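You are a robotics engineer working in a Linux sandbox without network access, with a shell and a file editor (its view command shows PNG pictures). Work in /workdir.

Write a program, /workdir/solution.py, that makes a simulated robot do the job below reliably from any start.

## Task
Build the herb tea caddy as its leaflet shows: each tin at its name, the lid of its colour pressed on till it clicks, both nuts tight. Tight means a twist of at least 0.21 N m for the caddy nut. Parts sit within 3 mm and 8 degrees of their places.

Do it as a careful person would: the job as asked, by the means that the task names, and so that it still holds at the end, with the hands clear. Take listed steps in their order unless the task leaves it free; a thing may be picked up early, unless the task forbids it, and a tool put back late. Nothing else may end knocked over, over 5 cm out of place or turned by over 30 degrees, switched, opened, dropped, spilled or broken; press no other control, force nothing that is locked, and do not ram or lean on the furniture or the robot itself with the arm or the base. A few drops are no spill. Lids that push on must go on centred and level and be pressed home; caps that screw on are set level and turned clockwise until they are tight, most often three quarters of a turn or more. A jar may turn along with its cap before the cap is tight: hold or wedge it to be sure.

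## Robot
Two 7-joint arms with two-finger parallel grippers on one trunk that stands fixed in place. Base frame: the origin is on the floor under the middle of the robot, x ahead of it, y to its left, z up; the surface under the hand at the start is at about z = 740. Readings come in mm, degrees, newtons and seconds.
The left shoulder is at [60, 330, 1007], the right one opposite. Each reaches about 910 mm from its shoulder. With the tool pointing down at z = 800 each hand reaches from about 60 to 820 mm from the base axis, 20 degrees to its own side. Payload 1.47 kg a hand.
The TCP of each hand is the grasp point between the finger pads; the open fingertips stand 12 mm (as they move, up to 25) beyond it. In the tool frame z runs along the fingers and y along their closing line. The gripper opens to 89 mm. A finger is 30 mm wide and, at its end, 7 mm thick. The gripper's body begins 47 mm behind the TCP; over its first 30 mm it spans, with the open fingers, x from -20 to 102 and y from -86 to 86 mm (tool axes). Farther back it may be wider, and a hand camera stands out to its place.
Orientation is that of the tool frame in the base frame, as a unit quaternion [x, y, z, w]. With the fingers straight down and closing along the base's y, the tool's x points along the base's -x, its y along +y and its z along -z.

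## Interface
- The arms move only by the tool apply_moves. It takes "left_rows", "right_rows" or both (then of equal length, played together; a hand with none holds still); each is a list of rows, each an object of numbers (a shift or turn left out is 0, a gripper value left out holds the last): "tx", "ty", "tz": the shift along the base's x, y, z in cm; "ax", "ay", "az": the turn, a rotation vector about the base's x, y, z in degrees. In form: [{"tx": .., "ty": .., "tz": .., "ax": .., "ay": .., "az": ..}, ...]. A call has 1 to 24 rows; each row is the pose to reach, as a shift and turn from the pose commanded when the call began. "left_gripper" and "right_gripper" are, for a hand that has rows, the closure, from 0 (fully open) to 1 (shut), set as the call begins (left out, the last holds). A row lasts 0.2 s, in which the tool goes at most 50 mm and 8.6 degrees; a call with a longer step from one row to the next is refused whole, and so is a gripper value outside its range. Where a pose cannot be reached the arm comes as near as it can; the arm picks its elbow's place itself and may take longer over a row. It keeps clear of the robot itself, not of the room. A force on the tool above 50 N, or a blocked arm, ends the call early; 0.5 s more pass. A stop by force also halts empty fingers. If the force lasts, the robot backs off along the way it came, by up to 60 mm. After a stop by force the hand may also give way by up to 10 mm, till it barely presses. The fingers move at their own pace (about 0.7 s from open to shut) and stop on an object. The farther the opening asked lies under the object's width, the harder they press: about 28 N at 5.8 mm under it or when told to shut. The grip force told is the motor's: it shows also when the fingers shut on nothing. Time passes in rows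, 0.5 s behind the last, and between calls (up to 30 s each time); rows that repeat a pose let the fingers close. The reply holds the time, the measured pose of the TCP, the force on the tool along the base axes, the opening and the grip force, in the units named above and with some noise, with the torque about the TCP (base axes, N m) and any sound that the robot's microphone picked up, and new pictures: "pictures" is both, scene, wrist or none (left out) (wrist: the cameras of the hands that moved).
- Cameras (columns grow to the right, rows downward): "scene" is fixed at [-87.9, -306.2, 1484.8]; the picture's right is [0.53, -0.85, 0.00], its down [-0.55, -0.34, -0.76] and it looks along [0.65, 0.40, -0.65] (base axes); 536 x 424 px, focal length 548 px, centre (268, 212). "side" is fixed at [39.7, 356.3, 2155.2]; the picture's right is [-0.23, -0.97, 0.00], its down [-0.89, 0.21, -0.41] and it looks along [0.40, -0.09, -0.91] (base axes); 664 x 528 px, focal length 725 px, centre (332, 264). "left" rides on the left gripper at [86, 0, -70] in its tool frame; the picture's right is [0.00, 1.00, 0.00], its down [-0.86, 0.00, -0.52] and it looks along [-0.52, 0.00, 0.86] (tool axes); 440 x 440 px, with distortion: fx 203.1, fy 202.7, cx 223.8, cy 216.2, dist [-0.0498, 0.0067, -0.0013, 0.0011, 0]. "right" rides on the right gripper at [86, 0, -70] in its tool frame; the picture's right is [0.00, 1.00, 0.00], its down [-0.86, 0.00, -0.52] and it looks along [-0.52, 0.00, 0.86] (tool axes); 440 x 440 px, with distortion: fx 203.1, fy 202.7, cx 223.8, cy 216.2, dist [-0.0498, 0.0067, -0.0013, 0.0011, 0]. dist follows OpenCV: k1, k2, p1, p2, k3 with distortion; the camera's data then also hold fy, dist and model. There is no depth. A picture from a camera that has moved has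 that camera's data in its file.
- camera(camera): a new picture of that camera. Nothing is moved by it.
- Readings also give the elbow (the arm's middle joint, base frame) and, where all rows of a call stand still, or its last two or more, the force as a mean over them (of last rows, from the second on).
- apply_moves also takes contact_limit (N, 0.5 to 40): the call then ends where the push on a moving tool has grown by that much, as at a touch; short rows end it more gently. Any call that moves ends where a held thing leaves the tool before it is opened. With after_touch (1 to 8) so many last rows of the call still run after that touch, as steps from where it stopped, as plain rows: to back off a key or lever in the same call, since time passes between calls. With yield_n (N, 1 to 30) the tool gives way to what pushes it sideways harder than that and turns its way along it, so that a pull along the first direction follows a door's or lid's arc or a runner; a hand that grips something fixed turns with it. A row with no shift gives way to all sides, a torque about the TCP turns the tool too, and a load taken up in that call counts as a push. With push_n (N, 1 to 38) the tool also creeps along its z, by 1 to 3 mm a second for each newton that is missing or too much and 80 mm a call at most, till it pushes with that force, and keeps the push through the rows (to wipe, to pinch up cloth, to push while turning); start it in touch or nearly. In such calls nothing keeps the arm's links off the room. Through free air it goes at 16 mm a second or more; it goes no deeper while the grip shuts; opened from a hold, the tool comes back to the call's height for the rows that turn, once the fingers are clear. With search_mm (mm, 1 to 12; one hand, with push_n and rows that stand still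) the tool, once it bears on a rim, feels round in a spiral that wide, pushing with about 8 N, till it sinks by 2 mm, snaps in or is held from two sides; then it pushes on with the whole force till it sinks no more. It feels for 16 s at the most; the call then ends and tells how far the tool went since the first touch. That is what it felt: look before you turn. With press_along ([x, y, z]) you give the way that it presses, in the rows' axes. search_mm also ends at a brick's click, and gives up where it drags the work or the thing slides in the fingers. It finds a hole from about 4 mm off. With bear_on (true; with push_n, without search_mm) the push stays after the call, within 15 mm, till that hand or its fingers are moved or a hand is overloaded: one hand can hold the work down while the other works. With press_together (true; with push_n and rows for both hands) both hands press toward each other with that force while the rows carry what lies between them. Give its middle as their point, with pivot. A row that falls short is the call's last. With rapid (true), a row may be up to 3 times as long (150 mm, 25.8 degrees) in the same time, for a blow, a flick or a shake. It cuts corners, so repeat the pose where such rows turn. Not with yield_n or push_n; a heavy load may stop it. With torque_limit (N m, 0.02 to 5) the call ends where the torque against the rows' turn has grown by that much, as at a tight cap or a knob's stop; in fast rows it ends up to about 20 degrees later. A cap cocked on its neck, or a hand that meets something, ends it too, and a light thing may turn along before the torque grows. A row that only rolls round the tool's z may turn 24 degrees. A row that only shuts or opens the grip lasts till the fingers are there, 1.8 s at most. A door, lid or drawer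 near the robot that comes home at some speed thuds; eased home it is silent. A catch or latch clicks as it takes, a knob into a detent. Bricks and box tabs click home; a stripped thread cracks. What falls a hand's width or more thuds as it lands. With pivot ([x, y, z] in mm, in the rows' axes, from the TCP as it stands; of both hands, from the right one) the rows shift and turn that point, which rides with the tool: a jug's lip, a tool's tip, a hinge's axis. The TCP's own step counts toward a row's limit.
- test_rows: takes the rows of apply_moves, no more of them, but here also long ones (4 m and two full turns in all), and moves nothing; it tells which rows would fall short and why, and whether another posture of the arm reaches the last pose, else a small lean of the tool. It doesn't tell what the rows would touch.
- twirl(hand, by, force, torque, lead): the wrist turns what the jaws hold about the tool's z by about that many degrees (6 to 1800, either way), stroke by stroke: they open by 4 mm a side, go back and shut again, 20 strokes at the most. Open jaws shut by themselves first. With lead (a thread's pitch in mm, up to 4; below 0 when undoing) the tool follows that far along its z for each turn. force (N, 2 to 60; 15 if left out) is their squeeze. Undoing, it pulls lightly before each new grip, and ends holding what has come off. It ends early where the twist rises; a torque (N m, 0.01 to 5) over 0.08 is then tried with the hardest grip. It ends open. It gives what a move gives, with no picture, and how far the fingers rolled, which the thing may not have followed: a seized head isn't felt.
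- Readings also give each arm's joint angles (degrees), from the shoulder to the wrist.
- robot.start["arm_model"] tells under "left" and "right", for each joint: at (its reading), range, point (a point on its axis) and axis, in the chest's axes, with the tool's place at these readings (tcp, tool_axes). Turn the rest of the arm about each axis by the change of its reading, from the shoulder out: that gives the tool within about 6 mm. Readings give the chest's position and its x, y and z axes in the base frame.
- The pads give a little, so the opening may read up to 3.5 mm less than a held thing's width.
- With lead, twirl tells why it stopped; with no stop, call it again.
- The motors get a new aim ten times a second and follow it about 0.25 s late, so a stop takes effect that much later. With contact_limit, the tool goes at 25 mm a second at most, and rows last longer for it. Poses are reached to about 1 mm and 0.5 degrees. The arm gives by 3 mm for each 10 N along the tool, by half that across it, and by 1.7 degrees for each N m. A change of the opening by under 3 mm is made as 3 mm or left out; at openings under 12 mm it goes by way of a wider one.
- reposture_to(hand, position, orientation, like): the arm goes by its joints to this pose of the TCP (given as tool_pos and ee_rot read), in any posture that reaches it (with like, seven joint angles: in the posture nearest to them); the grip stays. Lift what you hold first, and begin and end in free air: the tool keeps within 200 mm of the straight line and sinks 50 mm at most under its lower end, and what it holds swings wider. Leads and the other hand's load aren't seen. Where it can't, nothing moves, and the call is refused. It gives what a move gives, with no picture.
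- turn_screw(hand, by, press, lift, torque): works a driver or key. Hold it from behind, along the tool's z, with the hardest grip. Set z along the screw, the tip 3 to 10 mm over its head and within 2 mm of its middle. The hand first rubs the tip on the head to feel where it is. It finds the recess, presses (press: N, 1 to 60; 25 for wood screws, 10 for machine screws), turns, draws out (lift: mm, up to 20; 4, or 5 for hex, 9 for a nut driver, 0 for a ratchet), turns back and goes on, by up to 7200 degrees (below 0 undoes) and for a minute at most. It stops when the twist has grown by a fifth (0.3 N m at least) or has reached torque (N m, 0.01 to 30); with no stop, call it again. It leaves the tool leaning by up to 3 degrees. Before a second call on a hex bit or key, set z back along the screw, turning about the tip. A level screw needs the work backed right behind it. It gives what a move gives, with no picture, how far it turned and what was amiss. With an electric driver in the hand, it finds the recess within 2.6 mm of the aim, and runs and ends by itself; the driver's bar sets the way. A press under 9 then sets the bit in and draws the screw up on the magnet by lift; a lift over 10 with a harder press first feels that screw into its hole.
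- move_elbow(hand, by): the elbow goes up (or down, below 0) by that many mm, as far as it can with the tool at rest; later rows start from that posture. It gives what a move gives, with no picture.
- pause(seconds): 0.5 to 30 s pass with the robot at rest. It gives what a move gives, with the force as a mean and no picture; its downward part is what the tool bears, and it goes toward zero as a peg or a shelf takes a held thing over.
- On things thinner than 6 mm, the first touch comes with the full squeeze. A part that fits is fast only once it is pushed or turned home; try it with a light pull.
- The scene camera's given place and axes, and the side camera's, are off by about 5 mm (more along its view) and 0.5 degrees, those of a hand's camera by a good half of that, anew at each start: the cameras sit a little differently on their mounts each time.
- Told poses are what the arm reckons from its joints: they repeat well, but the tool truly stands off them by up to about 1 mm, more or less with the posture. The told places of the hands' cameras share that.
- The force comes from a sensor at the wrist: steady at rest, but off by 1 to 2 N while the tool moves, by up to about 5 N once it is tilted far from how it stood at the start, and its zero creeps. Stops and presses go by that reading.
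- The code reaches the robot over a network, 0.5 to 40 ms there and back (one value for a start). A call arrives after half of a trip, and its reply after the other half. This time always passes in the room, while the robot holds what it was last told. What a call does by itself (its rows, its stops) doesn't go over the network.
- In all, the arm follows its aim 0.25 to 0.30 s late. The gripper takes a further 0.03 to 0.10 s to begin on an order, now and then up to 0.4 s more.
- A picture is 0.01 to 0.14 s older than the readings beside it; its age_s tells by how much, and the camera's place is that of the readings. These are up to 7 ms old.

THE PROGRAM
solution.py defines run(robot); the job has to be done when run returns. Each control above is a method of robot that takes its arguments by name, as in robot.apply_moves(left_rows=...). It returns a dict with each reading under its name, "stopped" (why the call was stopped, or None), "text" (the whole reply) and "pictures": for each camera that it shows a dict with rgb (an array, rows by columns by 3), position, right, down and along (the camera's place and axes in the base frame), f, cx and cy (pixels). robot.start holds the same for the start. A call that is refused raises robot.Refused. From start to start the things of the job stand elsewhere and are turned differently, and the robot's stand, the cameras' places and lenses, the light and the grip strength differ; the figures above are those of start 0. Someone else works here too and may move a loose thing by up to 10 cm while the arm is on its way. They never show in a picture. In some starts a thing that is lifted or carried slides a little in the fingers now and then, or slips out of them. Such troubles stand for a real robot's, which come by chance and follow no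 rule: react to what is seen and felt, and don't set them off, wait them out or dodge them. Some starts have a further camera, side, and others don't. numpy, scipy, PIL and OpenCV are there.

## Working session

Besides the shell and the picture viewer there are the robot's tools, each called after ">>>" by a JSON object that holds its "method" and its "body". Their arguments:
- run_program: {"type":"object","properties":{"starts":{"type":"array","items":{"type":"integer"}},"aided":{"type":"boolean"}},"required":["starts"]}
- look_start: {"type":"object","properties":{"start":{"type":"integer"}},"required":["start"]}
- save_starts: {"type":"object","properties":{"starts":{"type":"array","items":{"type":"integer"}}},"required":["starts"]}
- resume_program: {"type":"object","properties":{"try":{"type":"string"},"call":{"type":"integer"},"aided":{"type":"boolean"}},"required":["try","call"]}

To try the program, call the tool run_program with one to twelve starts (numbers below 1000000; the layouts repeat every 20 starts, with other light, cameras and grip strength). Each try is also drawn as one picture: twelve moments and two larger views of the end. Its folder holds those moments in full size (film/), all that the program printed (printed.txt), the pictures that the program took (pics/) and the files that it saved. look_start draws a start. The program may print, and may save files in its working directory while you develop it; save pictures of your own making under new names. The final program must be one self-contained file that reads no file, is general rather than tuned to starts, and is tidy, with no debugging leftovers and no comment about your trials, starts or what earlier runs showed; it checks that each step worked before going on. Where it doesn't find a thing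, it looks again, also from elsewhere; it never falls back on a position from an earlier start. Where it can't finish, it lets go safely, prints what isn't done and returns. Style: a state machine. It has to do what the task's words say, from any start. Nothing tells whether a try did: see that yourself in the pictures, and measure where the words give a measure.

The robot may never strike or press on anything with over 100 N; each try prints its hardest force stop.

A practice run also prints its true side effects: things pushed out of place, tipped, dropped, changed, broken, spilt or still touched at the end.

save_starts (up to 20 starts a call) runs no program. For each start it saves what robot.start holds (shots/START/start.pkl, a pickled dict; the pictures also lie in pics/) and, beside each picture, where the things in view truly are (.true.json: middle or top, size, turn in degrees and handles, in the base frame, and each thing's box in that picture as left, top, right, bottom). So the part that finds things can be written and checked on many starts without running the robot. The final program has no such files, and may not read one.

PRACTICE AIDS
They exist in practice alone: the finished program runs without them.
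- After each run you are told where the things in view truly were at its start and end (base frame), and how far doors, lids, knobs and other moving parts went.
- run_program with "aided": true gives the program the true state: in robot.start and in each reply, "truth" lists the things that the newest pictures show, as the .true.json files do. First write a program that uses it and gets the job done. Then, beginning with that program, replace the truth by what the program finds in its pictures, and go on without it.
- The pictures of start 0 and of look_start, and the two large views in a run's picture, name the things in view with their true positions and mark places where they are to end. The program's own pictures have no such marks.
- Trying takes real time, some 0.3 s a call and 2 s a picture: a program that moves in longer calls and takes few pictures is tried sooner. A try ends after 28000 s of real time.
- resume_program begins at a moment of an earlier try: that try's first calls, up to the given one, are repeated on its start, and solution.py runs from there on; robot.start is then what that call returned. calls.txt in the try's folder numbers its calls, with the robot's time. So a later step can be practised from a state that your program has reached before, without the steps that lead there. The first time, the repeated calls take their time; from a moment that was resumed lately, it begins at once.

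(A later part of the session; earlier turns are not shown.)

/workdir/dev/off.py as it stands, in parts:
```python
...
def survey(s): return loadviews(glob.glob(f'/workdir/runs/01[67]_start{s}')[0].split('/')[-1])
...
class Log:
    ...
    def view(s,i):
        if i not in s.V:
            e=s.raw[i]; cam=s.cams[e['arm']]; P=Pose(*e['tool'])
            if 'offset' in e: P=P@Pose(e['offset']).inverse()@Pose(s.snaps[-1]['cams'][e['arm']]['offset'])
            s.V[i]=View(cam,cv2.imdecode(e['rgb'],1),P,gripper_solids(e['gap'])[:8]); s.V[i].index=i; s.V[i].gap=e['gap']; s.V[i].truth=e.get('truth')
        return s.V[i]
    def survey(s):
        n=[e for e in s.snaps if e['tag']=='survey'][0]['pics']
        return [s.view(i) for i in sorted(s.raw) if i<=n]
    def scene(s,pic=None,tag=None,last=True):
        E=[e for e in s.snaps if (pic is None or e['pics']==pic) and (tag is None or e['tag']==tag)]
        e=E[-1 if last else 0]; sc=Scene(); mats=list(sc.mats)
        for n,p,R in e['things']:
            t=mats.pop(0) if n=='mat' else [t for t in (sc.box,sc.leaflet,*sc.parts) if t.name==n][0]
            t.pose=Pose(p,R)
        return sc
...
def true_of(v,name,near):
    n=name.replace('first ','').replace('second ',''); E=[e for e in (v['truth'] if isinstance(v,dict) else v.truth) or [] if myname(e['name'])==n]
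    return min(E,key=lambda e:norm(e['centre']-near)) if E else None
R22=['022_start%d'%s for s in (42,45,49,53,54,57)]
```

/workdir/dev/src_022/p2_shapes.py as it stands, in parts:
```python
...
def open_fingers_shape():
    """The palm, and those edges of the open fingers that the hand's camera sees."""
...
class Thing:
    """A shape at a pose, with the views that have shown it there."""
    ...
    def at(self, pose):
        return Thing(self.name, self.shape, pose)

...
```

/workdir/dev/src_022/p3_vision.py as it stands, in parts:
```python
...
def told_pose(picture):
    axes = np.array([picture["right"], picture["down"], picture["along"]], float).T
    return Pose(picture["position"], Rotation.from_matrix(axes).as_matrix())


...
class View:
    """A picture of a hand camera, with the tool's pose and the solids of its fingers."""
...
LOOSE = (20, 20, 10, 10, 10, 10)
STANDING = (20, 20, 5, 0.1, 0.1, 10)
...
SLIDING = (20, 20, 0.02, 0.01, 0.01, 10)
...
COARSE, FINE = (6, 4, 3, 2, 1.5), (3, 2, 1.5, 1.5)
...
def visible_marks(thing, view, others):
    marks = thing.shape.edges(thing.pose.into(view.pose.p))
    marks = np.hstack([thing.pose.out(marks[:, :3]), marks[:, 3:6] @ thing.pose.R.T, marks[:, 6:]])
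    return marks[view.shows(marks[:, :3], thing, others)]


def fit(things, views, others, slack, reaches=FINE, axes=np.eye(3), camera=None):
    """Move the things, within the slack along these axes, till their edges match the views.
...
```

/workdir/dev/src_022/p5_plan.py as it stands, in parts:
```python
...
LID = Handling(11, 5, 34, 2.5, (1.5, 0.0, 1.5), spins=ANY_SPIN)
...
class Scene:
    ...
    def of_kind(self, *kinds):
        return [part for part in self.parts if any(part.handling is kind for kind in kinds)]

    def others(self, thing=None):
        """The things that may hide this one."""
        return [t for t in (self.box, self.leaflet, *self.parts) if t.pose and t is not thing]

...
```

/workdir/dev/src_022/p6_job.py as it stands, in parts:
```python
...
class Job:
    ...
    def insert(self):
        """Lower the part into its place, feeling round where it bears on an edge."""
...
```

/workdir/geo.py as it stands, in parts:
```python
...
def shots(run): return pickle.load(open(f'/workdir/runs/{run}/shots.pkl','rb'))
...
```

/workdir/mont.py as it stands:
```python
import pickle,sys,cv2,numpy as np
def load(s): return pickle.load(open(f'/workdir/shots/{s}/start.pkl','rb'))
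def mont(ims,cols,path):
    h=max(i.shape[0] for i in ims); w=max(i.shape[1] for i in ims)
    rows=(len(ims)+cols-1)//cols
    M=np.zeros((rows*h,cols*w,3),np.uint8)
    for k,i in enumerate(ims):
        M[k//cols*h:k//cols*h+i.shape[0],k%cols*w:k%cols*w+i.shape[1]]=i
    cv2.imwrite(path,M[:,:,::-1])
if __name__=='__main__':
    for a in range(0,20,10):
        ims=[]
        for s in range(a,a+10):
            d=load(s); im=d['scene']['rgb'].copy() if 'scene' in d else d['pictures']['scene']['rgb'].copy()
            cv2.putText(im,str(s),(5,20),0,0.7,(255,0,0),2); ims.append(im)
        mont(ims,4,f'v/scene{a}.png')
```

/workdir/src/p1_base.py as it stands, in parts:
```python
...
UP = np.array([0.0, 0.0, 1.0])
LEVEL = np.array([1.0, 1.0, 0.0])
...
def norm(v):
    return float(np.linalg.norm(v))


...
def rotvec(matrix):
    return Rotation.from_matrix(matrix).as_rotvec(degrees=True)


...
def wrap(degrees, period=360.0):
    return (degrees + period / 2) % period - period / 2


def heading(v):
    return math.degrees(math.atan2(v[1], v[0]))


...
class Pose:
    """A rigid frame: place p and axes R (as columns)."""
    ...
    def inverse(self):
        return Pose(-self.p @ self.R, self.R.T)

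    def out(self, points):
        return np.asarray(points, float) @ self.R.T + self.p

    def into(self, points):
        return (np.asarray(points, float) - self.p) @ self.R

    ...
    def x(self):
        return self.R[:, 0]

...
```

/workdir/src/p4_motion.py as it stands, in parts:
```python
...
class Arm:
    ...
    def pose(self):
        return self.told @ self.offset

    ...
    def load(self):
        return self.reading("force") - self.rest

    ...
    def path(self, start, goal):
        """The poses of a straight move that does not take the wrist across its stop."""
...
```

View /tmp/a.png

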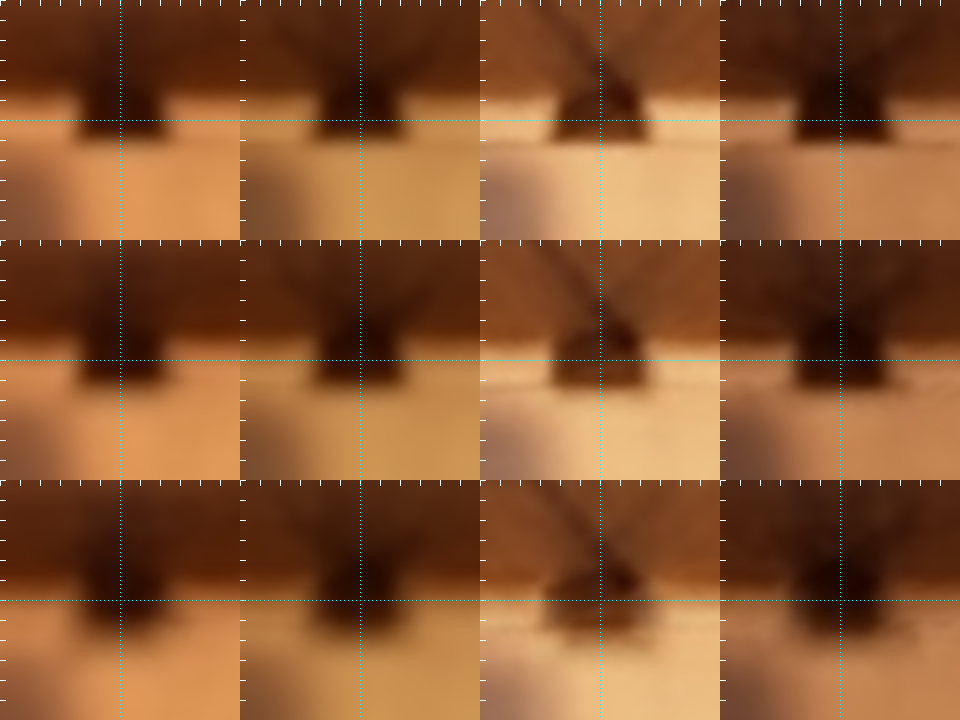

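```bash
cd /workdir && export OMP_NUM_THREADS=1 OPENBLAS_NUM_THREADS=1; cat > /tmp/a.py <<'EOF'
import sys; sys.path.insert(0,'/workdir/dev')
from off import *
for r in R22:
    L=Log(r); print(r, 'offset', L.snaps[-1]['cams']['left']['offset'])
    for i,e in L.raw.items():
        if e['state'][0]=='release' and ('divider' in e['state'][1] or 'handle' in e['state'][1]):
            tool=Pose(*e['tool']); name=e['state'][1]
            h=[x for k,x in L.raw.items() if k<i and x['held']][-1]['held']
            sn=[s for s in L.snaps if s['tag']=='insert' and s['pics']==i-1][-1]; P=[Pose(p,R) for n,p,R in sn['things'] if n==name][0]; B0=[Pose(p,R) for n,p,R in sn['things'] if n=='box'][0]
            sv=[s for s in L.snaps if s['tag']=='verify' and s['pics']>i][0]; Q=[Pose(p,R) for n,p,R in sv['things'] if n==name][0]; B1=[Pose(p,R) for n,p,R in sv['things'] if n=='box'][0]
            print('  %-22s seen-hand %s yaw %.2f | hand in old box %s  box moved %s %.2f'%(name,(Q.p-P.p)@tool.R,wrap(heading(Q.x)-heading(P.x),180),(P.p-B0.out(np.round(B0.into(P.p)/30)*30*LEVEL))@tool.R,(B1.p-B0.p)@tool.R,heading(B1.x)-heading(B0.x)))
EOF
python /tmp/a.py
```

```text
022_start42 offset [ 0.1 -0.9 -0.5]
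  long divider           seen-hand [ 0.5  3.  -1.2] yaw 0.86 | hand in old box [0.2 0.4 1.2]  box moved [-0.  3. -0.] 0.92
  first cross divider    seen-hand [ 0.1  1.1 -1. ] yaw -0.04 | hand in old box [-0.5 -0.6  1. ]  box moved [ 0.2  0.4 -0. ] 0.17
  handle                 seen-hand [-0.9  1.1 -0.9] yaw -0.03 | hand in old box [ 11.3  -0.4 -81.4]  box moved [ 0.1 -0.   0. ] 0.10
022_start45 offset [-1.1  0.1  0.1]
  long divider           seen-hand [ 2.7  0.2 -0.8] yaw -0.11 | hand in old box [ 0.1 -0.7  0.9]  box moved [ 1.4 -0.4  0. ] 0.04
  first cross divider    seen-hand [-0.5  1.2  2.4] yaw 0.09 | hand in old box [-0.1 -0.7 -2.4]  box moved [-0.1  0.  -0. ] -0.10
  second cross divider   seen-hand [-1.1  1.   2.8] yaw 0.14 | hand in old box [ 0.1 -0.4 -2.8]  box moved [ 0.2  0.3 -0. ] -0.04
  handle                 seen-hand [ 1.2  0.1 -0.9] yaw 0.00 | hand in old box [  0.1  -0.1 -82.1]  box moved [0.1 0.  0. ] -0.02
022_start49 offset [ 0.9 -0.6 -0.8]
  long divider           seen-hand [ 0.1  1.4 -1. ] yaw 0.04 | hand in old box [ 0.5 -0.9  1. ]  box moved [-0.6  0.1 -0. ] -0.01
  first cross divider    seen-hand [-1.   0.4 -1.4] yaw 0.13 | hand in old box [0.1 0.2 1.4]  box moved [-0.2 -0.1 -0. ] -0.04
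  second cross divider   seen-hand [ 0.5  0.2 -0.7] yaw 0.05 | hand in old box [0.4 0.1 0.8]  box moved [-0.1 -0.1  0. ] 0.01
  handle                 seen-hand [-0.7  1.1 -0.5] yaw 0.13 | hand in old box [ 11.7  -0.4 -81.7]  box moved [ 0.3 -0.1  0. ] -0.04
022_start53 offset [ 0.9  0.8 -0.2]
  long divider           seen-hand [ 0.  -1.3 -0.9] yaw -0.02 | hand in old box [0.2 0.3 0.9]  box moved [-0.5 -0.5  0. ] 0.08
  first cross divider    seen-hand [ 0.2 -0.3  0. ] yaw 0.16 | hand in old box [0.9 0.4 0. ]  box moved [0.2 0.  0. ] 0.00
  second cross divider   seen-hand [-0.1 -0.3 -0.2] yaw -0.24 | hand in old box [1.1 0.  0.3]  box moved [0.1 0.1 0. ] -0.05
  handle                 seen-hand [ 0.  -1.2 -0.7] yaw -0.13 | hand in old box [  0.4   0.2 -82.3]  box moved [ 0.5  0.  -0. ] -0.05
022_start54 offset [-0.6  1.1 -0.5]
  first cross divider    seen-hand [ 0.7 -2.8 -0.4] yaw -0.00 | hand in old box [0.2 0.3 0.3]  box moved [ 1.5 -2.1 -0.2] -0.08
  handle                 seen-hand [-2.1 -1.2  0.2] yaw 0.05 | hand in old box [  1.4   0.9 -83.2]  box moved [ 0.1  0.2 -0. ] -0.03
022_start57 offset [0.4 1.1 0. ]
  long divider           seen-hand [-0.1 -2.1 -0.2] yaw 0.42 | hand in old box [0.1 0.1 0.3]  box moved [-0.2 -1.9  0. ] 0.06
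  second cross divider   seen-hand [-1.3 -1.8 -0.7] yaw -0.02 | hand in old box [1.  0.9 0.7]  box moved [-0.8 -0.5 -0. ] 0.33
  handle                 seen-hand [ 0.2 -1.   0.3] yaw 0.13 | hand in old box [  1.1   0.5 -83.2]  box moved [ 0.4 -0.3 -0. ] -0.02
```

```bash
cd /workdir && export OMP_NUM_THREADS=1 OPENBLAS_NUM_THREADS=1; grep -h '^mount' runs/022*/printed.txt; cat > /tmp/a.py <<'EOF'
import sys; sys.path.insert(0,'/workdir/dev')
from off import *
np.set_printoptions(precision=2)
for r in R22:
    L=Log(r); sc=L.scene(tag='survey'); B=sc.box.pose; cam=L.cams['left']; off=L.snaps[-1]['cams']['left']['offset']
    print(r,'offset',off)
    for v in [v for v in L.survey() if v.camera is cam]+[L.view(i) for i,e in L.raw.items() if e['state'][1]=='long divider' and e['state'][0]=='aim'][:1]:
        b=sc.box.at(B); n=len(visible_marks(b,v,[]))
        if n<30: continue
        fit([b],[v],[],SLIDING,FINE); b2=sc.box.at(B); fit([b2],[v],[],(20,20,20,.01,.01,10),FINE)
        print('   v%d n%d dist %.0f'%(v.index,n,norm(v.pose.p-B.p)),'tool-axes d',(b.pose.p-B.p)@v.tool.R,'world',b.pose.p-B.p,'yaw %.2f'%(heading(b.pose.x)-heading(B.x)),'free z',b2.pose.p-B.p)
EOF
python /tmp/a.py
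```

```text
mount left [ 0.1 -0.9 -0.5] [ 2.3 -2.3 -3.1] [-0.   0.1 -0.1]
mount right [-0.4  1.  -0.6] [1.  2.  1.6] [-0.  -0.1 -0.2]
mount left [-1.1  0.1  0.1] [ 1.1 -1.4 -3.4] [-0.  -0.1 -0.1]
mount right [ 0.7  1.2 -0.4] [3.2 1.9 4.8] [0.1 0.4 0.1]
mount left [ 0.9 -0.6 -0.8] [1.6 3.3 1.3] [0.2 0.2 0.1]
mount right [ 0.8  0.5 -0.7] [-1.1  0.7 -2.2] [-0.1  0.   0.3]
mount left [ 0.9  0.8 -0.2] [1.3 3.2 4.7] [-0.1  0.  -0. ]
mount right [ 0.1 -0.1 -1.5] [-2.   0.7 -0.5] [ 0.3 -0.4  0. ]
mount left [-0.6  1.1 -0.5] [ 1.5  2.2 -4.4] [-0.1  0.   0.3]
mount right [1.1 0.  0.4] [ 0.1  3.9 -3.5] [-0.2 -0.   0.1]
mount left [0.4 1.1 0. ] [-2.3  2.   3.8] [ 0.4 -0.   0.2]
mount right [ 0.4 -0.2  0.4] [ 2.3 -0.4  5.9] [ 0.4  0.1 -0.1]
022_start42 offset [ 0.09 -0.91 -0.51]
   v8 n190 dist 444 tool-axes d [0.11 0.22 0.07] world [ 0.17 -0.19  0.  ] yaw 0.03 free z [ 0.13 -0.1   0.15]
   v9 n267 dist 380 tool-axes d [-0.16 -0.12 -0.1 ] world [-0.18  0.13  0.  ] yaw 0.02 free z [-0.17  0.14  0.01]
   v10 n308 dist 347 tool-axes d [-0.06 -0.15 -0.04] world [-0.04  0.16  0.  ] yaw 0.08 free z [-0.27  0.33  0.46]
   v11 n308 dist 334 tool-axes d [0.15 0.03 0.09] world [ 0.14 -0.11  0.  ] yaw 0.01 free z [ 0.1  -0.14  0.24]
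   v12 n308 dist 213 tool-axes d [-0.09  0.1   0.  ] world [-0.12 -0.06 -0.  ] yaw 0.01 free z [-0.14 -0.04 -0.16]
   v13 n308 dist 216 tool-axes d [ 0.05  0.04 -0.  ] world [0.04 0.04 0.  ] yaw -0.02 free z [0.03 0.06 0.05]
   v14 n307 dist 214 tool-axes d [-0.02 -0.06  0.  ] world [ 0.05 -0.03 -0.  ] yaw -0.05 free z [ 0.05 -0.02 -0.1 ]
   v20 n260 dist 160 tool-axes d [-0.44  0.49 -0.  ] world [-0.23 -0.62 -0.  ] yaw 0.08 free z [-0.14 -0.6  -0.01]
022_start45 offset [-1.13  0.1   0.11]
   v6 n52 dist 488 tool-axes d [-0.46  0.11 -0.27] world [-0.42 -0.35 -0.  ] yaw -0.09 free z [-0.24 -2.99 -2.58]
   v7 n33 dist 517 tool-axes d [-0.08 -0.19 -0.05] world [-0.16  0.14 -0.  ] yaw -0.10 free z [-0.2   0.04 -0.11]
   v8 n267 dist 391 tool-axes d [0.1  0.13 0.06] world [ 0.13 -0.11  0.  ] yaw 0.04 free z [0.06 0.25 0.44]
   v9 n257 dist 361 tool-axes d [ 0.09 -0.37  0.05] world [0.13 0.36 0.  ] yaw 0.02 free z [0.23 0.49 0.48]
   v10 n308 dist 311 tool-axes d [-0.04 -0.03 -0.03] world [-0.04  0.04  0.  ] yaw 0.03 free z [-0.12  0.08  0.21]
   v11 n273 dist 340 tool-axes d [-0.01  0.28 -0.01] world [-0.14 -0.24  0.  ] yaw 0.07 free z [-0.14 -0.26  0.08]
   v12 n308 dist 214 tool-axes d [0.07 0.04 0.  ] world [ 0.05 -0.06  0.  ] yaw -0.07 free z [ 0.06 -0.06  0.02]
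   v13 n304 dist 214 tool-axes d [ 0.03 -0.06 -0.  ] world [-0.07  0.02  0.  ] yaw 0.02 free z [-0.06  0.03  0.02]
   v14 n308 dist 213 tool-axes d [-0.08  0.01  0.  ] world [ 0.05  0.07 -0.  ] yaw -0.00 free z [ 0.07  0.12 -0.17]
   v18 n243 dist 166 tool-axes d [-0.33  0.46  0.  ] world [-0.5  -0.26 -0.  ] yaw -0.01 free z [-0.53 -0.27 -0.23]
022_start49 offset [ 0.85 -0.58 -0.84]
   v8 n149 dist 465 tool-axes d [-0.2   0.19 -0.12] world [-0.2  -0.23 -0.  ] yaw -0.03 free z [-0.03 -1.3  -1.3 ]
   v9 n265 dist 391 tool-axes d [ 0.04 -0.01  0.02] world [0.04 0.01 0.  ] yaw 0.06 free z [0.03 0.25 0.38]
   v10 n307 dist 356 tool-axes d [ 0.06 -0.1   0.04] world [ 0.09  0.08 -0.  ] yaw 0.01 free z [ 0.11  0.04 -0.06]
   v11 n309 dist 325 tool-axes d [-0.02 -0.15 -0.01] world [ 0.05  0.15 -0.  ] yaw 0.02 free z [ 0.1   0.15 -0.17]
   v12 n308 dist 210 tool-axes d [-0.03  0.03  0.  ] world [-0.04 -0.02 -0.  ] yaw -0.00 free z [-0.07 -0.01 -0.24]
   v13 n307 dist 212 tool-axes d [-0.03  0.05  0.  ] world [ 0.05 -0.03  0.  ] yaw 0.01 free z [ 0.03 -0.04 -0.07]
   v14 n305 dist 211 tool-axes d [ 0.06  0.   -0.  ] world [-0.04 -0.03  0.  ] yaw -0.04 free z [-0.06 -0.05  0.12]
   v20 n206 dist 144 tool-axes d [0.64 2.12 0.  ] world [-0.23 -2.2  -0.  ] yaw -0.09 free z [-0.71 -1.99 -0.39]
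022_start53 offset [ 0.91  0.83 -0.24]
   v7 n74 dist 497 tool-axes d [0.07 0.13 0.04] world [ 0.12 -0.09  0.  ] yaw -0.40 free z [0.18 0.17 0.41]
   v8 n307 dist 393 tool-axes d [-0.1   0.28 -0.06] world [-0.06 -0.29  0.  ] yaw 0.10 free z [-0.11 -0.17  0.19]
   v9 n278 dist 346 tool-axes d [-0.04 -0.29 -0.02] world [-0.02  0.29 -0.  ] yaw -0.01 free z [-0.02  0.27 -0.02]
   v10 n308 dist 329 tool-axes d [-0.08 -0.12 -0.05] world [-0.06  0.14  0.  ] yaw 0.03 free z [-0.15  0.17  0.16]
   v11 n279 dist 345 tool-axes d [ 0.15 -0.12  0.09] world [0.21 0.03 0.  ] yaw -0.01 free z [ 0.2  -0.01  0.1 ]
   v12 n308 dist 206 tool-axes d [0.12 0.03 0.  ] world [ 0.11 -0.06 -0.  ] yaw 0.02 free z [ 0.07 -0.03 -0.19]
   v13 n307 dist 204 tool-axes d [-0.14 -0.14  0.  ] world [-0.13 -0.15 -0.  ] yaw 0.02 free z [-0.12 -0.2  -0.21]
   v14 n308 dist 205 tool-axes d [-0.01  0.09  0.  ] world [-0.06  0.07 -0.  ] yaw -0.06 free z [-0.06  0.08 -0.1 ]
   v20 n239 dist 152 tool-axes d [1.05 0.79 0.  ] world [ 1.2  -0.52 -0.  ] yaw 0.88 free z [ 0.91 -0.64 -0.34]
022_start54 offset [-0.62  1.1  -0.55]
   v6 n66 dist 467 tool-axes d [0.4  0.25 0.24] world [0.52 0.01 0.  ] yaw 0.05 free z [-0.03  1.88  2.14]
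   v8 n245 dist 380 tool-axes d [-0.09  0.22 -0.06] world [-0.07 -0.23  0.  ] yaw -0.02 free z [-0.08  0.08  0.48]
   v9 n241 dist 372 tool-axes d [ 0.26 -0.25  0.16] world [ 0.33  0.22 -0.  ] yaw -0.01 free z [ 0.27  0.19 -0.21]
   v10 n309 dist 298 tool-axes d [-0.12 -0.31 -0.07] world [-0.06  0.34 -0.  ] yaw 0.04 free z [-0.08  0.33 -0.04]
   v11 n237 dist 351 tool-axes d [-0.05 -0.23 -0.03] world [ 0.05  0.24 -0.  ] yaw 0.04 free z [ 0.05  0.28 -0.24]
   v12 n308 dist 216 tool-axes d [0.15 0.18 0.  ] world [ 0.1  -0.21 -0.  ] yaw -0.00 free z [ 0.05 -0.23 -0.19]
   v13 n308 dist 215 tool-axes d [-0.17 -0.04  0.  ] world [-0.03 -0.17 -0.  ] yaw 0.01 free z [-0.05 -0.22 -0.27]
   v14 n303 dist 212 tool-axes d [ 0.01  0.19 -0.  ] world [-0.14  0.13  0.  ] yaw 0.03 free z [-0.19  0.1   0.35]
   v18 n231 dist 166 tool-axes d [-0.09  0.4  -0.  ] world [-0.41  0.06  0.  ] yaw 0.03 free z [-0.39  0.06  0.1 ]
022_start57 offset [0.44 1.11 0.03]
   v6 n72 dist 469 tool-axes d [0.09 0.89 0.05] world [ 0.52 -0.73 -0.  ] yaw 0.02 free z [ 0.54 -1.25 -0.61]
   v8 n230 dist 379 tool-axes d [0.16 0.19 0.09] world [ 0.22 -0.15  0.  ] yaw 0.04 free z [0.21 0.06 0.27]
   v9 n216 dist 365 tool-axes d [ 0.15 -0.4   0.09] world [ 0.2   0.39 -0.  ] yaw -0.06 free z [ 0.15  0.38 -0.14]
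   v10 n309 dist 292 tool-axes d [-0.12 -0.13 -0.07] world [-0.11  0.16  0.  ] yaw 0.01 free z [-0.13  0.19  0.18]
   v11 n253 dist 340 tool-axes d [-0.03 -0.6  -0.01] world [ 0.24  0.55 -0.  ] yaw 0.03 free z [ 0.14  0.74 -0.68]
   v12 n307 dist 214 tool-axes d [-0.07 -0.02 -0.  ] world [-0.06  0.04  0.  ] yaw 0.02 free z [-0.04  0.02  0.09]
   v13 n308 dist 214 tool-axes d [-0.16  0.09  0.  ] world [ 0.11 -0.15 -0.  ] yaw 0.02 free z [ 0.13 -0.17 -0.18]
   v14 n308 dist 214 tool-axes d [0.45 0.   0.01] world [-0.32 -0.31 -0.  ] yaw -0.04 free z [-0.27 -0.12 -0.93]
   v18 n239 dist 157 tool-axes d [-0.61 -0.07 -0.  ] world [-0.39 -0.47  0.  ] yaw -0.01 free z [-0.39 -0.46  0.12]
```

```bash
cd /workdir && export OMP_NUM_THREADS=1 OPENBLAS_NUM_THREADS=1; cat > /tmp/a.py <<'EOF'
import sys; sys.path.insert(0,'/workdir/dev')
from off import *
np.set_printoptions(precision=2)
for r in R22:
    L=Log(r); off=L.snaps[-1]['cams']['left']['offset']
    print(r,'offset',off)
    for i,e in L.raw.items():
        if e['state'][0] in('aim','release') and ('divider' in e['state'][1] or 'handle' in e['state'][1]) and not (L.raw[i-1]['state']==e['state']):
            v=L.view(i); sc=L.scene(pic=i if e['state'][0]=='aim' else i-1,tag=e['state'][0] if e['state'][0]=='aim' else 'insert') if [s for s in L.snaps if s['pics']==(i if e['state'][0]=='aim' else i-1) and s['tag'] in ('aim','insert')] else None
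            if not sc: continue
            p=[p for p in sc.parts if p.name==e['state'][1]][0]; t=p.at(p.pose)
            fit([t],[v],sc.others(p),(1,3,1,.1,.3,.1),COARSE,v.tool.R)
            b=sc.box.at(sc.box.pose); fit([b],[v],sc.others(sc.box),SLIDING,COARSE)
            rel=b.pose.into(t.pose.p); rel[:2]-=np.round(rel[:2]/30)*30
            print('   v%d %-8s %-22s in tool'%(i,*e['state']),v.tool.into(t.pose.p),'in box (tool axes)',(b.pose.R@rel)@v.tool.R)
EOF
python /tmp/a.py
```

```text
022_start42 offset [ 0.09 -0.91 -0.51]
   v20 aim      long divider           in tool [1.5  0.12 6.74] in box (tool axes) [  1.14   1.72 -59.29]
   v25 release  long divider           in tool [ 1.83 -0.74 11.84] in box (tool axes) [-0.47 -0.31  1.08]
   v30 aim      first cross divider    in tool [27.08 -0.    6.12] in box (tool axes) [  1.13   1.9  -61.4 ]
   v31 release  first cross divider    in tool [25.93 -0.16  6.5 ] in box (tool axes) [-0.52  0.2   1.02]
   v36 aim      second cross divider   in tool [26.87 -0.02  5.75] in box (tool axes) [  0.4    2.01 -59.41]
   v182 aim      handle                 in tool [ 2.   -0.02  9.33] in box (tool axes) [  16.1     1.91 -118.49]
   v183 release  handle                 in tool [ 2.79 -0.23  8.52] in box (tool axes) [ 11.56   1.44 -81.43]
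022_start45 offset [-1.13  0.1   0.11]
   v18 aim      long divider           in tool [-0.5   0.21  6.98] in box (tool axes) [  1.18   0.66 -60.2 ]
   v19 release  long divider           in tool [-0.53  0.17  6.77] in box (tool axes) [ 0.87 -0.14  0.94]
   v24 aim      first cross divider    in tool [-25.91   0.04   6.75] in box (tool axes) [  0.98   0.85 -60.18]
   v25 release  first cross divider    in tool [-26.32   0.04   7.17] in box (tool axes) [ 0.67  0.58 -2.16]
   v30 aim      second cross divider   in tool [-26.29   0.07   6.26] in box (tool axes) [  0.82   1.28 -60.29]
   v31 release  second cross divider   in tool [-27.03  -0.03   7.01] in box (tool axes) [ 0.34  0.29 -2.5 ]
   v157 aim      handle                 in tool [0.76 0.07 7.94] in box (tool axes) [   2.47    0.07 -120.72]
   v158 release  handle                 in tool [-1.14 -0.03  7.78] in box (tool axes) [  0.76  -0.11 -82.23]
022_start49 offset [ 0.85 -0.58 -0.84]
   v20 aim      long divider           in tool [ 0.02 -0.06  7.11] in box (tool axes) [ -0.64   1.28 -59.53]
   v21 release  long divider           in tool [ 1.27 -0.09  5.91] in box (tool axes) [0.82 0.32 0.42]
   v26 aim      first cross divider    in tool [-25.29  -0.04   5.89] in box (tool axes) [ -0.8   -0.8  -59.41]
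   v27 release  first cross divider    in tool [-24.33   0.01   5.56] in box (tool axes) [0.31 0.36 1.29]
   v32 aim      second cross divider   in tool [-24.91  -0.02   6.78] in box (tool axes) [ -0.39   0.12 -60.04]
   v33 release  second cross divider   in tool [-24.13  -0.01   5.8 ] in box (tool axes) [0.28 0.25 0.34]
   v193 aim      handle                 in tool [ 2.1  -0.09  9.62] in box (tool axes) [  15.3     0.66 -118.75]
   v194 release  handle                 in tool [ 2.47 -0.33  9.21] in box (tool axes) [ 11.26   0.74 -81.25]
022_start53 offset [ 0.91  0.83 -0.24]
   v20 aim      long divider           in tool [ 0.54 -0.01  6.6 ] in box (tool axes) [ -0.81  -1.87 -58.26]
   v21 release  long divider           in tool [2.02 0.06 5.4 ] in box (tool axes) [-0.55 -0.33 -0.03]
   v26 aim      first cross divider    in tool [-25.8   -0.2    6.78] in box (tool axes) [ -1.48   0.02 -60.49]
   v27 release  first cross divider    in tool [-25.03  -0.16   6.08] in box (tool axes) [ 0.15  0.17 -0.43]
   v32 aim      second cross divider   in tool [-25.55  -0.15   6.56] in box (tool axes) [ -1.52   0.22 -59.31]
   v33 release  second cross divider   in tool [-24.56  -0.04   5.89] in box (tool axes) [ 0.82 -0.16  0.02]
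   v176 aim      handle                 in tool [16.9   0.    7.06] in box (tool axes) [  -0.08   -1.57 -120.69]
   v177 release  handle                 in tool [18.69  0.04  6.48] in box (tool axes) [  1.59  -1.05 -82.94]
022_start54 offset [-0.62  1.1  -0.55]
   v18 aim      long divider           in tool [-1.2  -0.57  7.19] in box (tool axes) [ -0.71  -3.25 -58.82]
   v28 release  first cross divider    in tool [-30.91   0.48  12.12] in box (tool axes) [-0.44  0.08  0.81]
   v33 aim      second cross divider   in tool [-26.9   -0.02   5.36] in box (tool axes) [  0.32  -1.46 -60.64]
   v167 aim      handle                 in tool [-0.83  0.05  6.88] in box (tool axes) [  -0.4    -1.89 -120.54]
   v168 release  handle                 in tool [-0.28  0.08  6.49] in box (tool axes) [  1.25  -1.37 -83.13]
022_start57 offset [0.44 1.11 0.03]
   v18 aim      long divider           in tool [-1.06 -0.03  5.67] in box (tool axes) [ -0.69  -2.12 -59.41]
   v19 release  long divider           in tool [-0.2  -0.05  5.  ] in box (tool axes) [ 0.73 -0.44  0.3 ]
   v34 aim      second cross divider   in tool [-25.68  -0.04   5.75] in box (tool axes) [ -3.5   -1.31 -59.54]
   v35 release  second cross divider   in tool [-24.53   0.03   5.34] in box (tool axes) [ 1.26 -0.42  0.15]
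   v156 aim      handle                 in tool [ 0.04 -0.04  6.34] in box (tool axes) [  -0.41   -2.39 -120.77]
   v157 release  handle                 in tool [ 0.81 -0.03  6.53] in box (tool axes) [  1.69  -1.5  -82.77]
```

```bash
cd /workdir && export OMP_NUM_THREADS=1 OPENBLAS_NUM_THREADS=1; head -14 runs/024_start54/printed.txt | cut -c1-200; cat > /tmp/a.py <<'EOF'
import sys,re; sys.path.insert(0,'/workdir/dev')
from off import *
np.set_printoptions(precision=2)
for r in ('022_start54','022_start42'):
    L=Log(r); T=open(L.run+'/printed.txt').read()
    C={int(m[0]):np.array(m[1:4],float) for m in re.findall(r'#(\d+) \w n\d+ .*?-> \[(\S+) (\S+) (\S+)\|',T)}
    for i,e in list(L.raw.items())[:24]:
        told=Pose(*e['tool'])@Pose(e['offset']).inverse()
        if e['call']-1 in C: print(r,i,e['arm'],e['offset'],'yaw %.0f'%heading(told.x),'picture-reading: world',told.p-C[e['call']-1],'tool',(told.p-C[e['call']-1])@told.R)
EOF
python /tmp/a.py
```

```text
TRUTH [{'name': 'herb caddy box', 'centre': [518.0, 206.0, 774.0], 'size': [272.0, 148.0, 69.0], 'yaw': 93.0, 'tilt': 0, 'foot_top_z': [740.0, 809.0]}, {'name': 'long divider', 'centre': [520.0, 207.0
      #3 l n2  -> [519.0 207.1 856.4|-86.8/0.2] F[-0.3, -0.5, -0.4] T-0.01 g7.9/28 
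    refit long divider v3(1) ok e0.53 c0.74 d[-0.  -0.  -0.1] r[0.  0.1 0. ] -> [519.9 208.4 850.7|-86.8/0.1]
        true long divider d[ 0.9 -0.5  2.5] tilt0(0) yaw0.2 
    refit box v3(1) ok e0.78 c0.87 d[-0.5  0.1 -0. ] r[-0.   0.   0.1] -> [518.2 206.9 790.1|93.5/0.0]
        true box d[0.2 0.9 1.1] yaw0.5
      #5 l n2  -> [518.8 206.7 856.4|-86.8/0.0] F[-0.1, -0.1, -0.5] T0.00 g7.9/28 
    refit long divider v4(1) ok e0.54 c0.74 d[-0.2 -0.   0.1] r[0.  0.1 0. ] -> [519.8 208.2 850.7|-86.8/0.1]
        true long divider d[0.8 0.2 2.4] tilt0(0) yaw0.2 
    refit box v4(1) ok e0.78 c0.87 d[0.4 0.  0. ] r[-0.   0.  -0.1] -> [518.6 207.0 790.1|93.4/0.0]
        true box d[0.6 1.  1.1] yaw0.4
      #7 l n4  -> [518.1 206.0 839.7|-86.8/2.4] F[-0.3, -0.3, 0.0] T0.00 g7.9/27 
      #8 l n4 {'contact_limit': 2} -> [517.8 206.1 833.3|-86.8/2.4] F[-0.1, -0.2, -0.4] T0.00 g7.9/28 
PECK end1 along-1.8 across-1.5 -> hit 0 at along -2.19 across -2.28 z -3.33 F[-0.1  0.2 -0.4] T[-2. -2. -0.]
022_start54 1 right [0. 0. 0.] yaw 38 picture-reading: world [0.49 0.72 0.11] tool [ 0.76 -0.27  0.34]
022_start54 2 right [0. 0. 0.] yaw 27 picture-reading: world [ 0.88  0.64 -0.36] tool [ 0.73 -0.17  0.86]
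022_start54 3 right [0. 0. 0.] yaw 21 picture-reading: world [ 0.65  0.72 -0.36] tool [ 0.55 -0.44  0.76]
022_start54 4 right [0. 0. 0.] yaw 9 picture-reading: world [ 0.87  0.75 -0.22] tool [ 0.73 -0.59  0.69]
022_start54 5 right [0. 0. 0.] yaw 7 picture-reading: world [0.94 0.44 0.15] tool [ 0.92 -0.33  0.39]
022_start54 6 left [0. 0. 0.] yaw 29 picture-reading: world [ 1.04  2.43 -0.05] tool [ 1.76 -1.63  1.12]
022_start54 7 left [0. 0. 0.] yaw 23 picture-reading: world [1.24 2.19 0.12] tool [ 1.78 -1.53  0.93]
022_start54 8 left [0. 0. 0.] yaw 10 picture-reading: world [1.24 2.32 0.09] tool [ 1.44 -2.06  0.79]
022_start54 9 left [0. 0. 0.] yaw -5 picture-reading: world [1.46 2.04 0.08] tool [ 1.14 -2.16  0.59]
022_start54 10 left [0. 0. 0.] yaw -13 picture-reading: world [1.67 2.02 0.17] tool [ 1.09 -2.35  0.45]
022_start54 11 left [0. 0. 0.] yaw -27 picture-reading: world [2.36 1.75 0.24] tool [ 1.26 -2.61  0.5 ]
022_start54 12 left [0. 0. 0.] yaw -15 picture-reading: world [ 1.99  2.09 -0.05] tool [ 1.39 -2.53  0.06]
022_start54 13 left [0. 0. 0.] yaw 95 picture-reading: world [-0.12  1.46 -0.07] tool [1.47 0.02 0.07]
022_start54 14 left [0. 0. 0.] yaw -134 picture-reading: world [ 1.21  0.12 -0.01] tool [-0.93 -0.78  0.01]
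022_start54 15 left [-0.62  1.1  -0.55] yaw 90 picture-reading: world [-0.28  1.71 -0.42] tool [ 1.71 -0.28  0.43]
022_start54 16 left [-0.62  1.1  -0.55] yaw 90 picture-reading: world [-0.37  1.62  0.06] tool [ 1.62 -0.38 -0.05]
022_start54 17 left [-0.62  1.1  -0.55] yaw 90 picture-reading: world [-0.39  1.61 -0.1 ] tool [ 1.61 -0.39  0.11]
022_start54 18 left [-0.62  1.1  -0.55] yaw -87 picture-reading: world [1.96 0.48 0.11] tool [-0.36 -1.99 -0.1 ]
022_start54 19 left [-0.62  1.1  -0.55] yaw -87 picture-reading: world [ 2.16  0.33 -0.19] tool [-0.19 -2.17  0.19]
022_start54 20 left [-0.62  1.1  -0.55] yaw -87 picture-reading: world [ 1.97  0.71 -0.01] tool [-0.61 -2.    0.01]
022_start54 21 left [-0.62  1.1  -0.55] yaw -87 picture-reading: world [2.04 0.63 0.07] tool [-0.52 -2.07 -0.07]
022_start54 22 left [-0.62  1.1  -0.55] yaw -87 picture-reading: world [2.03 0.39 0.23] tool [-0.29 -2.05 -0.23]
022_start54 23 left [-0.62  1.1  -0.55] yaw 90 picture-reading: world [-0.16  1.73 -0.15] tool [ 1.73 -0.16  0.16]
022_start54 24 left [-0.62  1.1  -0.55] yaw 90 picture-reading: world [-0.18  1.44 -0.36] tool [ 1.44 -0.18  0.37]
022_start42 1 right [0. 0. 0.] yaw 38 picture-reading: world [ 0.3  -0.24 -0.15] tool [0.   0.37 0.17]
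022_start42 2 right [0. 0. 0.] yaw 26 picture-reading: world [ 0.08 -0.56 -0.03] tool [-0.16  0.54 -0.07]
022_start42 3 right [0. 0. 0.] yaw 21 picture-reading: world [-0.11 -0.6  -0.08] tool [-0.31  0.52 -0.1 ]
022_start42 4 right [0. 0. 0.] yaw 9 picture-reading: world [ 0.1  -0.26 -0.02] tool [0.04 0.27 0.05]
022_start42 5 right [0. 0. 0.] yaw 7 picture-reading: world [ 0.05 -0.36 -0.17] tool [-0.08  0.36  0.15]
022_start42 6 left [0. 0. 0.] yaw 29 picture-reading: world [ 0.46 -1.99 -0.21] tool [-0.58  1.96 -0.11]
022_start42 7 left [0. 0. 0.] yaw 22 picture-reading: world [ 0.28 -2.08 -0.44] tool [-0.69  2.03  0.09]
022_start42 8 left [0. 0. 0.] yaw 11 picture-reading: world [ 0.2  -2.3  -0.32] tool [-0.36  2.29  0.15]
022_start42 9 left [0. 0. 0.] yaw -5 picture-reading: world [-0.4  -2.32 -0.37] tool [-0.37  2.34  0.21]
022_start42 10 left [0. 0. 0.] yaw -14 picture-reading: world [-0.27 -2.01 -0.26] tool [0.05 2.02 0.31]
022_start42 11 left [0. 0. 0.] yaw -27 picture-reading: world [-0.53 -2.23 -0.12] tool [0.38 2.23 0.38]
022_start42 12 left [0. 0. 0.] yaw -20 picture-reading: world [-0.88 -1.97 -0.24] tool [-0.14  2.16  0.24]
022_start42 13 left [0. 0. 0.] yaw 89 picture-reading: world [ 0.97 -1.15 -0.04] tool [-1.14  0.99  0.03]
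022_start42 14 left [0. 0. 0.] yaw -140 picture-reading: world [-0.7  -0.13 -0.3 ] tool [0.62 0.34 0.3 ]
022_start42 15 left [ 0.09 -0.91 -0.51] yaw 15 picture-reading: world [-0.01 -2.38 -0.47] tool [-0.63  2.29  0.46]
022_start42 16 left [ 0.09 -0.91 -0.51] yaw 32 picture-reading: world [ 0.45 -2.16 -0.43] tool [-0.77  2.07  0.43]
022_start42 17 left [ 0.09 -0.91 -0.51] yaw 90 picture-reading: world [ 1.3  -1.24 -0.33] tool [-1.23  1.3   0.32]
022_start42 18 left [ 0.09 -0.91 -0.51] yaw 90 picture-reading: world [ 0.79 -1.11  0.04] tool [-1.11  0.79 -0.05]
022_start42 19 left [ 0.09 -0.91 -0.51] yaw 90 picture-reading: world [ 1.2  -1.36  0.14] tool [-1.36  1.2  -0.15]
022_start42 20 left [ 0.09 -0.91 -0.51] yaw 22 picture-reading: world [-0.09 -2.49 -0.33] tool [-1.02  2.28  0.33]
022_start42 21 left [ 0.09 -0.91 -0.51] yaw 22 picture-reading: world [-0.01 -2.13 -0.61] tool [-0.79  1.98  0.6 ]
022_start42 22 left [ 0.09 -0.91 -0.51] yaw 22 picture-reading: world [-0.12 -2.31 -0.42] tool [-0.95  2.11  0.45]
022_start42 23 left [ 0.09 -0.91 -0.51] yaw 21 picture-reading: world [ 0.02 -2.28 -0.48] tool [-0.76  2.13  0.55]
022_start42 24 left [ 0.09 -0.91 -0.51] yaw 22 picture-reading: world [ 0.01 -2.44 -0.33] tool [-0.92  2.27  0.26]
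```

```bash
cd /workdir && export OMP_NUM_THREADS=1 OPENBLAS_NUM_THREADS=1; head -1 runs/024_start54/printed.txt | cut -c300-700; cat > /tmp/a.py <<'EOF'
import sys,re; sys.path.insert(0,'/workdir/dev')
from off import *
np.set_printoptions(precision=2)
for f in sorted(glob.glob('/workdir/runs/*/shots.pkl'))[::3]:
    S=[p for p in pickle.load(open(f,'rb')) if p['cam']=='left' and 'tool' in p]
    if len(S)<6: continue
    T=[Pose(*p['tool']) for p in S]; C=[told_pose(p) for p in S]
    A=np.vstack([np.hstack([t.R,np.eye(3)]) for t in T]); b=np.concatenate([c.p-t.p for t,c in zip(T,C)])
    x=np.linalg.lstsq(A,b,rcond=None)[0]; x0=np.linalg.lstsq(A[:,:3],b,rcond=None)[0]
    M=[t.R.T@c.R for t,c in zip(T,C)]; rv=np.array([rotvec(m@M[0].T) for m in M])
    print(f.split('/')[-2],len(S),'mount',x[:3],'world',x[3:],'res %.2f rigid-only %.2f'%(np.std(A@x-b),np.std(A[:,:3]@x0-b)),'rot sd',rv.std(0),'yaw span %.0f'%np.ptp([heading(-t.x) for t in T]))
EOF
python /tmp/a.py
```

```text
': 'cro ['stopped', 'text', 'taken', 'truth', 'pictures']
002_start0 13 mount [ 86.26   0.03 -69.79] world [-0.98  0.37  0.29] res 0.16 rigid-only 0.41 rot sd [0.05 0.05 0.05] yaw span 117
008_start0 10 mount [ 83.04  -4.48 -65.3 ] world [-0.11 -5.05  4.89] res 0.12 rigid-only 0.13 rot sd [0.04 0.04 0.02] yaw span 1
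011_start0 9 mount [ 86.24   0.12 -63.38] world [-1.03  0.61  6.69] res 0.15 rigid-only 0.46 rot sd [0.04 0.05 0.06] yaw span 270
016_start1 6 mount [ 78.01  -0.03 -56.3 ] world [-1.3   0.08 16.19] res 0.12 rigid-only 0.28 rot sd [0.07 0.04 0.04] yaw span 344
017_start16 6 mount [ 86.35   0.07 -70.18] world [-0.29  0.88 -0.39] res 0.18 rigid-only 0.25 rot sd [0.05 0.06 0.02] yaw span 345
017_start2 6 mount [ 92.14  -0.18 -79.84] world [ -0.29  -0.93 -11.3 ] res 0.12 rigid-only 0.22 rot sd [0.05 0.05 0.07] yaw span 344
017_start6 6 mount [ 76.19   0.1  -53.03] world [-0.52 -0.59 19.81] res 0.15 rigid-only 0.22 rot sd [0.07 0.08 0.04] yaw span 345
```

```bash
cd /workdir && export OMP_NUM_THREADS=1 OPENBLAS_NUM_THREADS=1; cat > /tmp/a.py <<'EOF'
import sys,re; sys.path.insert(0,'/workdir/dev')
from off import *
np.set_printoptions(precision=2)
for r in R22:
    L=Log(r); T=open(L.run+'/printed.txt').read()
    C={int(m[0]):np.array(m[1:4],float) for m in re.findall(r'#(\d+) \w n\d+ .*?-> \[(\S+) (\S+) (\S+)\|',T)}
    sc=L.scene(tag='survey'); V=L.survey()
    for v in V: v.tool=Pose(C[L.raw[v.index]['call']-1],v.tool.R)
    cam=L.cams['left']; own=[v for v in V if v.camera is cam]
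    for k in range(3): fit([sc.box],own,[],STANDING,COARSE,camera=cam)
    lids=[l for l in sc.of_kind(LID) if l.pose]
    for k in range(3): fit([sc.box]+lids,V,[],LOOSE,COARSE,camera=L.cams['right'])
    fit([sc.box],own,[],STANDING)
    out=[]
    for n in ('left','right'):
        vs=[v for v in V if v.camera is L.cams[n]]
        bl=View(L.cams[n],np.mean([v.rgb for v in vs],axis=0),Pose(),[]); f=Thing('f',open_fingers_shape(),Pose())
        fit([f],[bl],[],(2,2,1,.01,.01,.01),(5,3,2,1.5)); out.append(f.pose.p)
    res=[]
    for v in own:
        b=sc.box.at(sc.box.pose)
        if len(visible_marks(b,v,[]))>150: fit([b],[v],[],SLIDING); res.append(b.pose.p-sc.box.pose.p)
    print(r,'fingers',*out,'box sd',np.std(res,0),'est-true',sc.box.pose.p-true_of(V[-1],'box',sc.box.pose.p)['centre']-UP*15)
EOF
python /tmp/a.py
```

```text
022_start42 fingers [-0.13  0.12 -0.03] [-0.15  0.78 -0.07] box sd [0.07 0.1  0.  ] est-true [ 0.6  -0.45  0.94]
022_start45 fingers [-0.18  0.22  0.71] [ 0.28  0.84 -0.34] box sd [0.12 0.1  0.  ] est-true [ 0.47 -0.28  0.65]
022_start49 fingers [0.05 0.12 0.14] [0.38 0.3  0.23] box sd [0.08 0.07 0.  ] est-true [ 0.21 -0.08  1.03]
022_start53 fingers [-0.2   0.01 -0.03] [ 0.26  0.46 -0.83] box sd [0.13 0.2  0.  ] est-true [-0.4  -0.09  0.68]
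022_start54 fingers [-0.1   0.05 -0.36] [ 0.12 -0.21  0.31] box sd [0.21 0.27 0.  ] est-true [ 0.13 -0.33  1.04]
022_start57 fingers [-0.23  0.1   0.04] [0.56 0.32 0.42] box sd [0.08 0.17 0.  ] est-true [-0.23  0.81  0.53]
```

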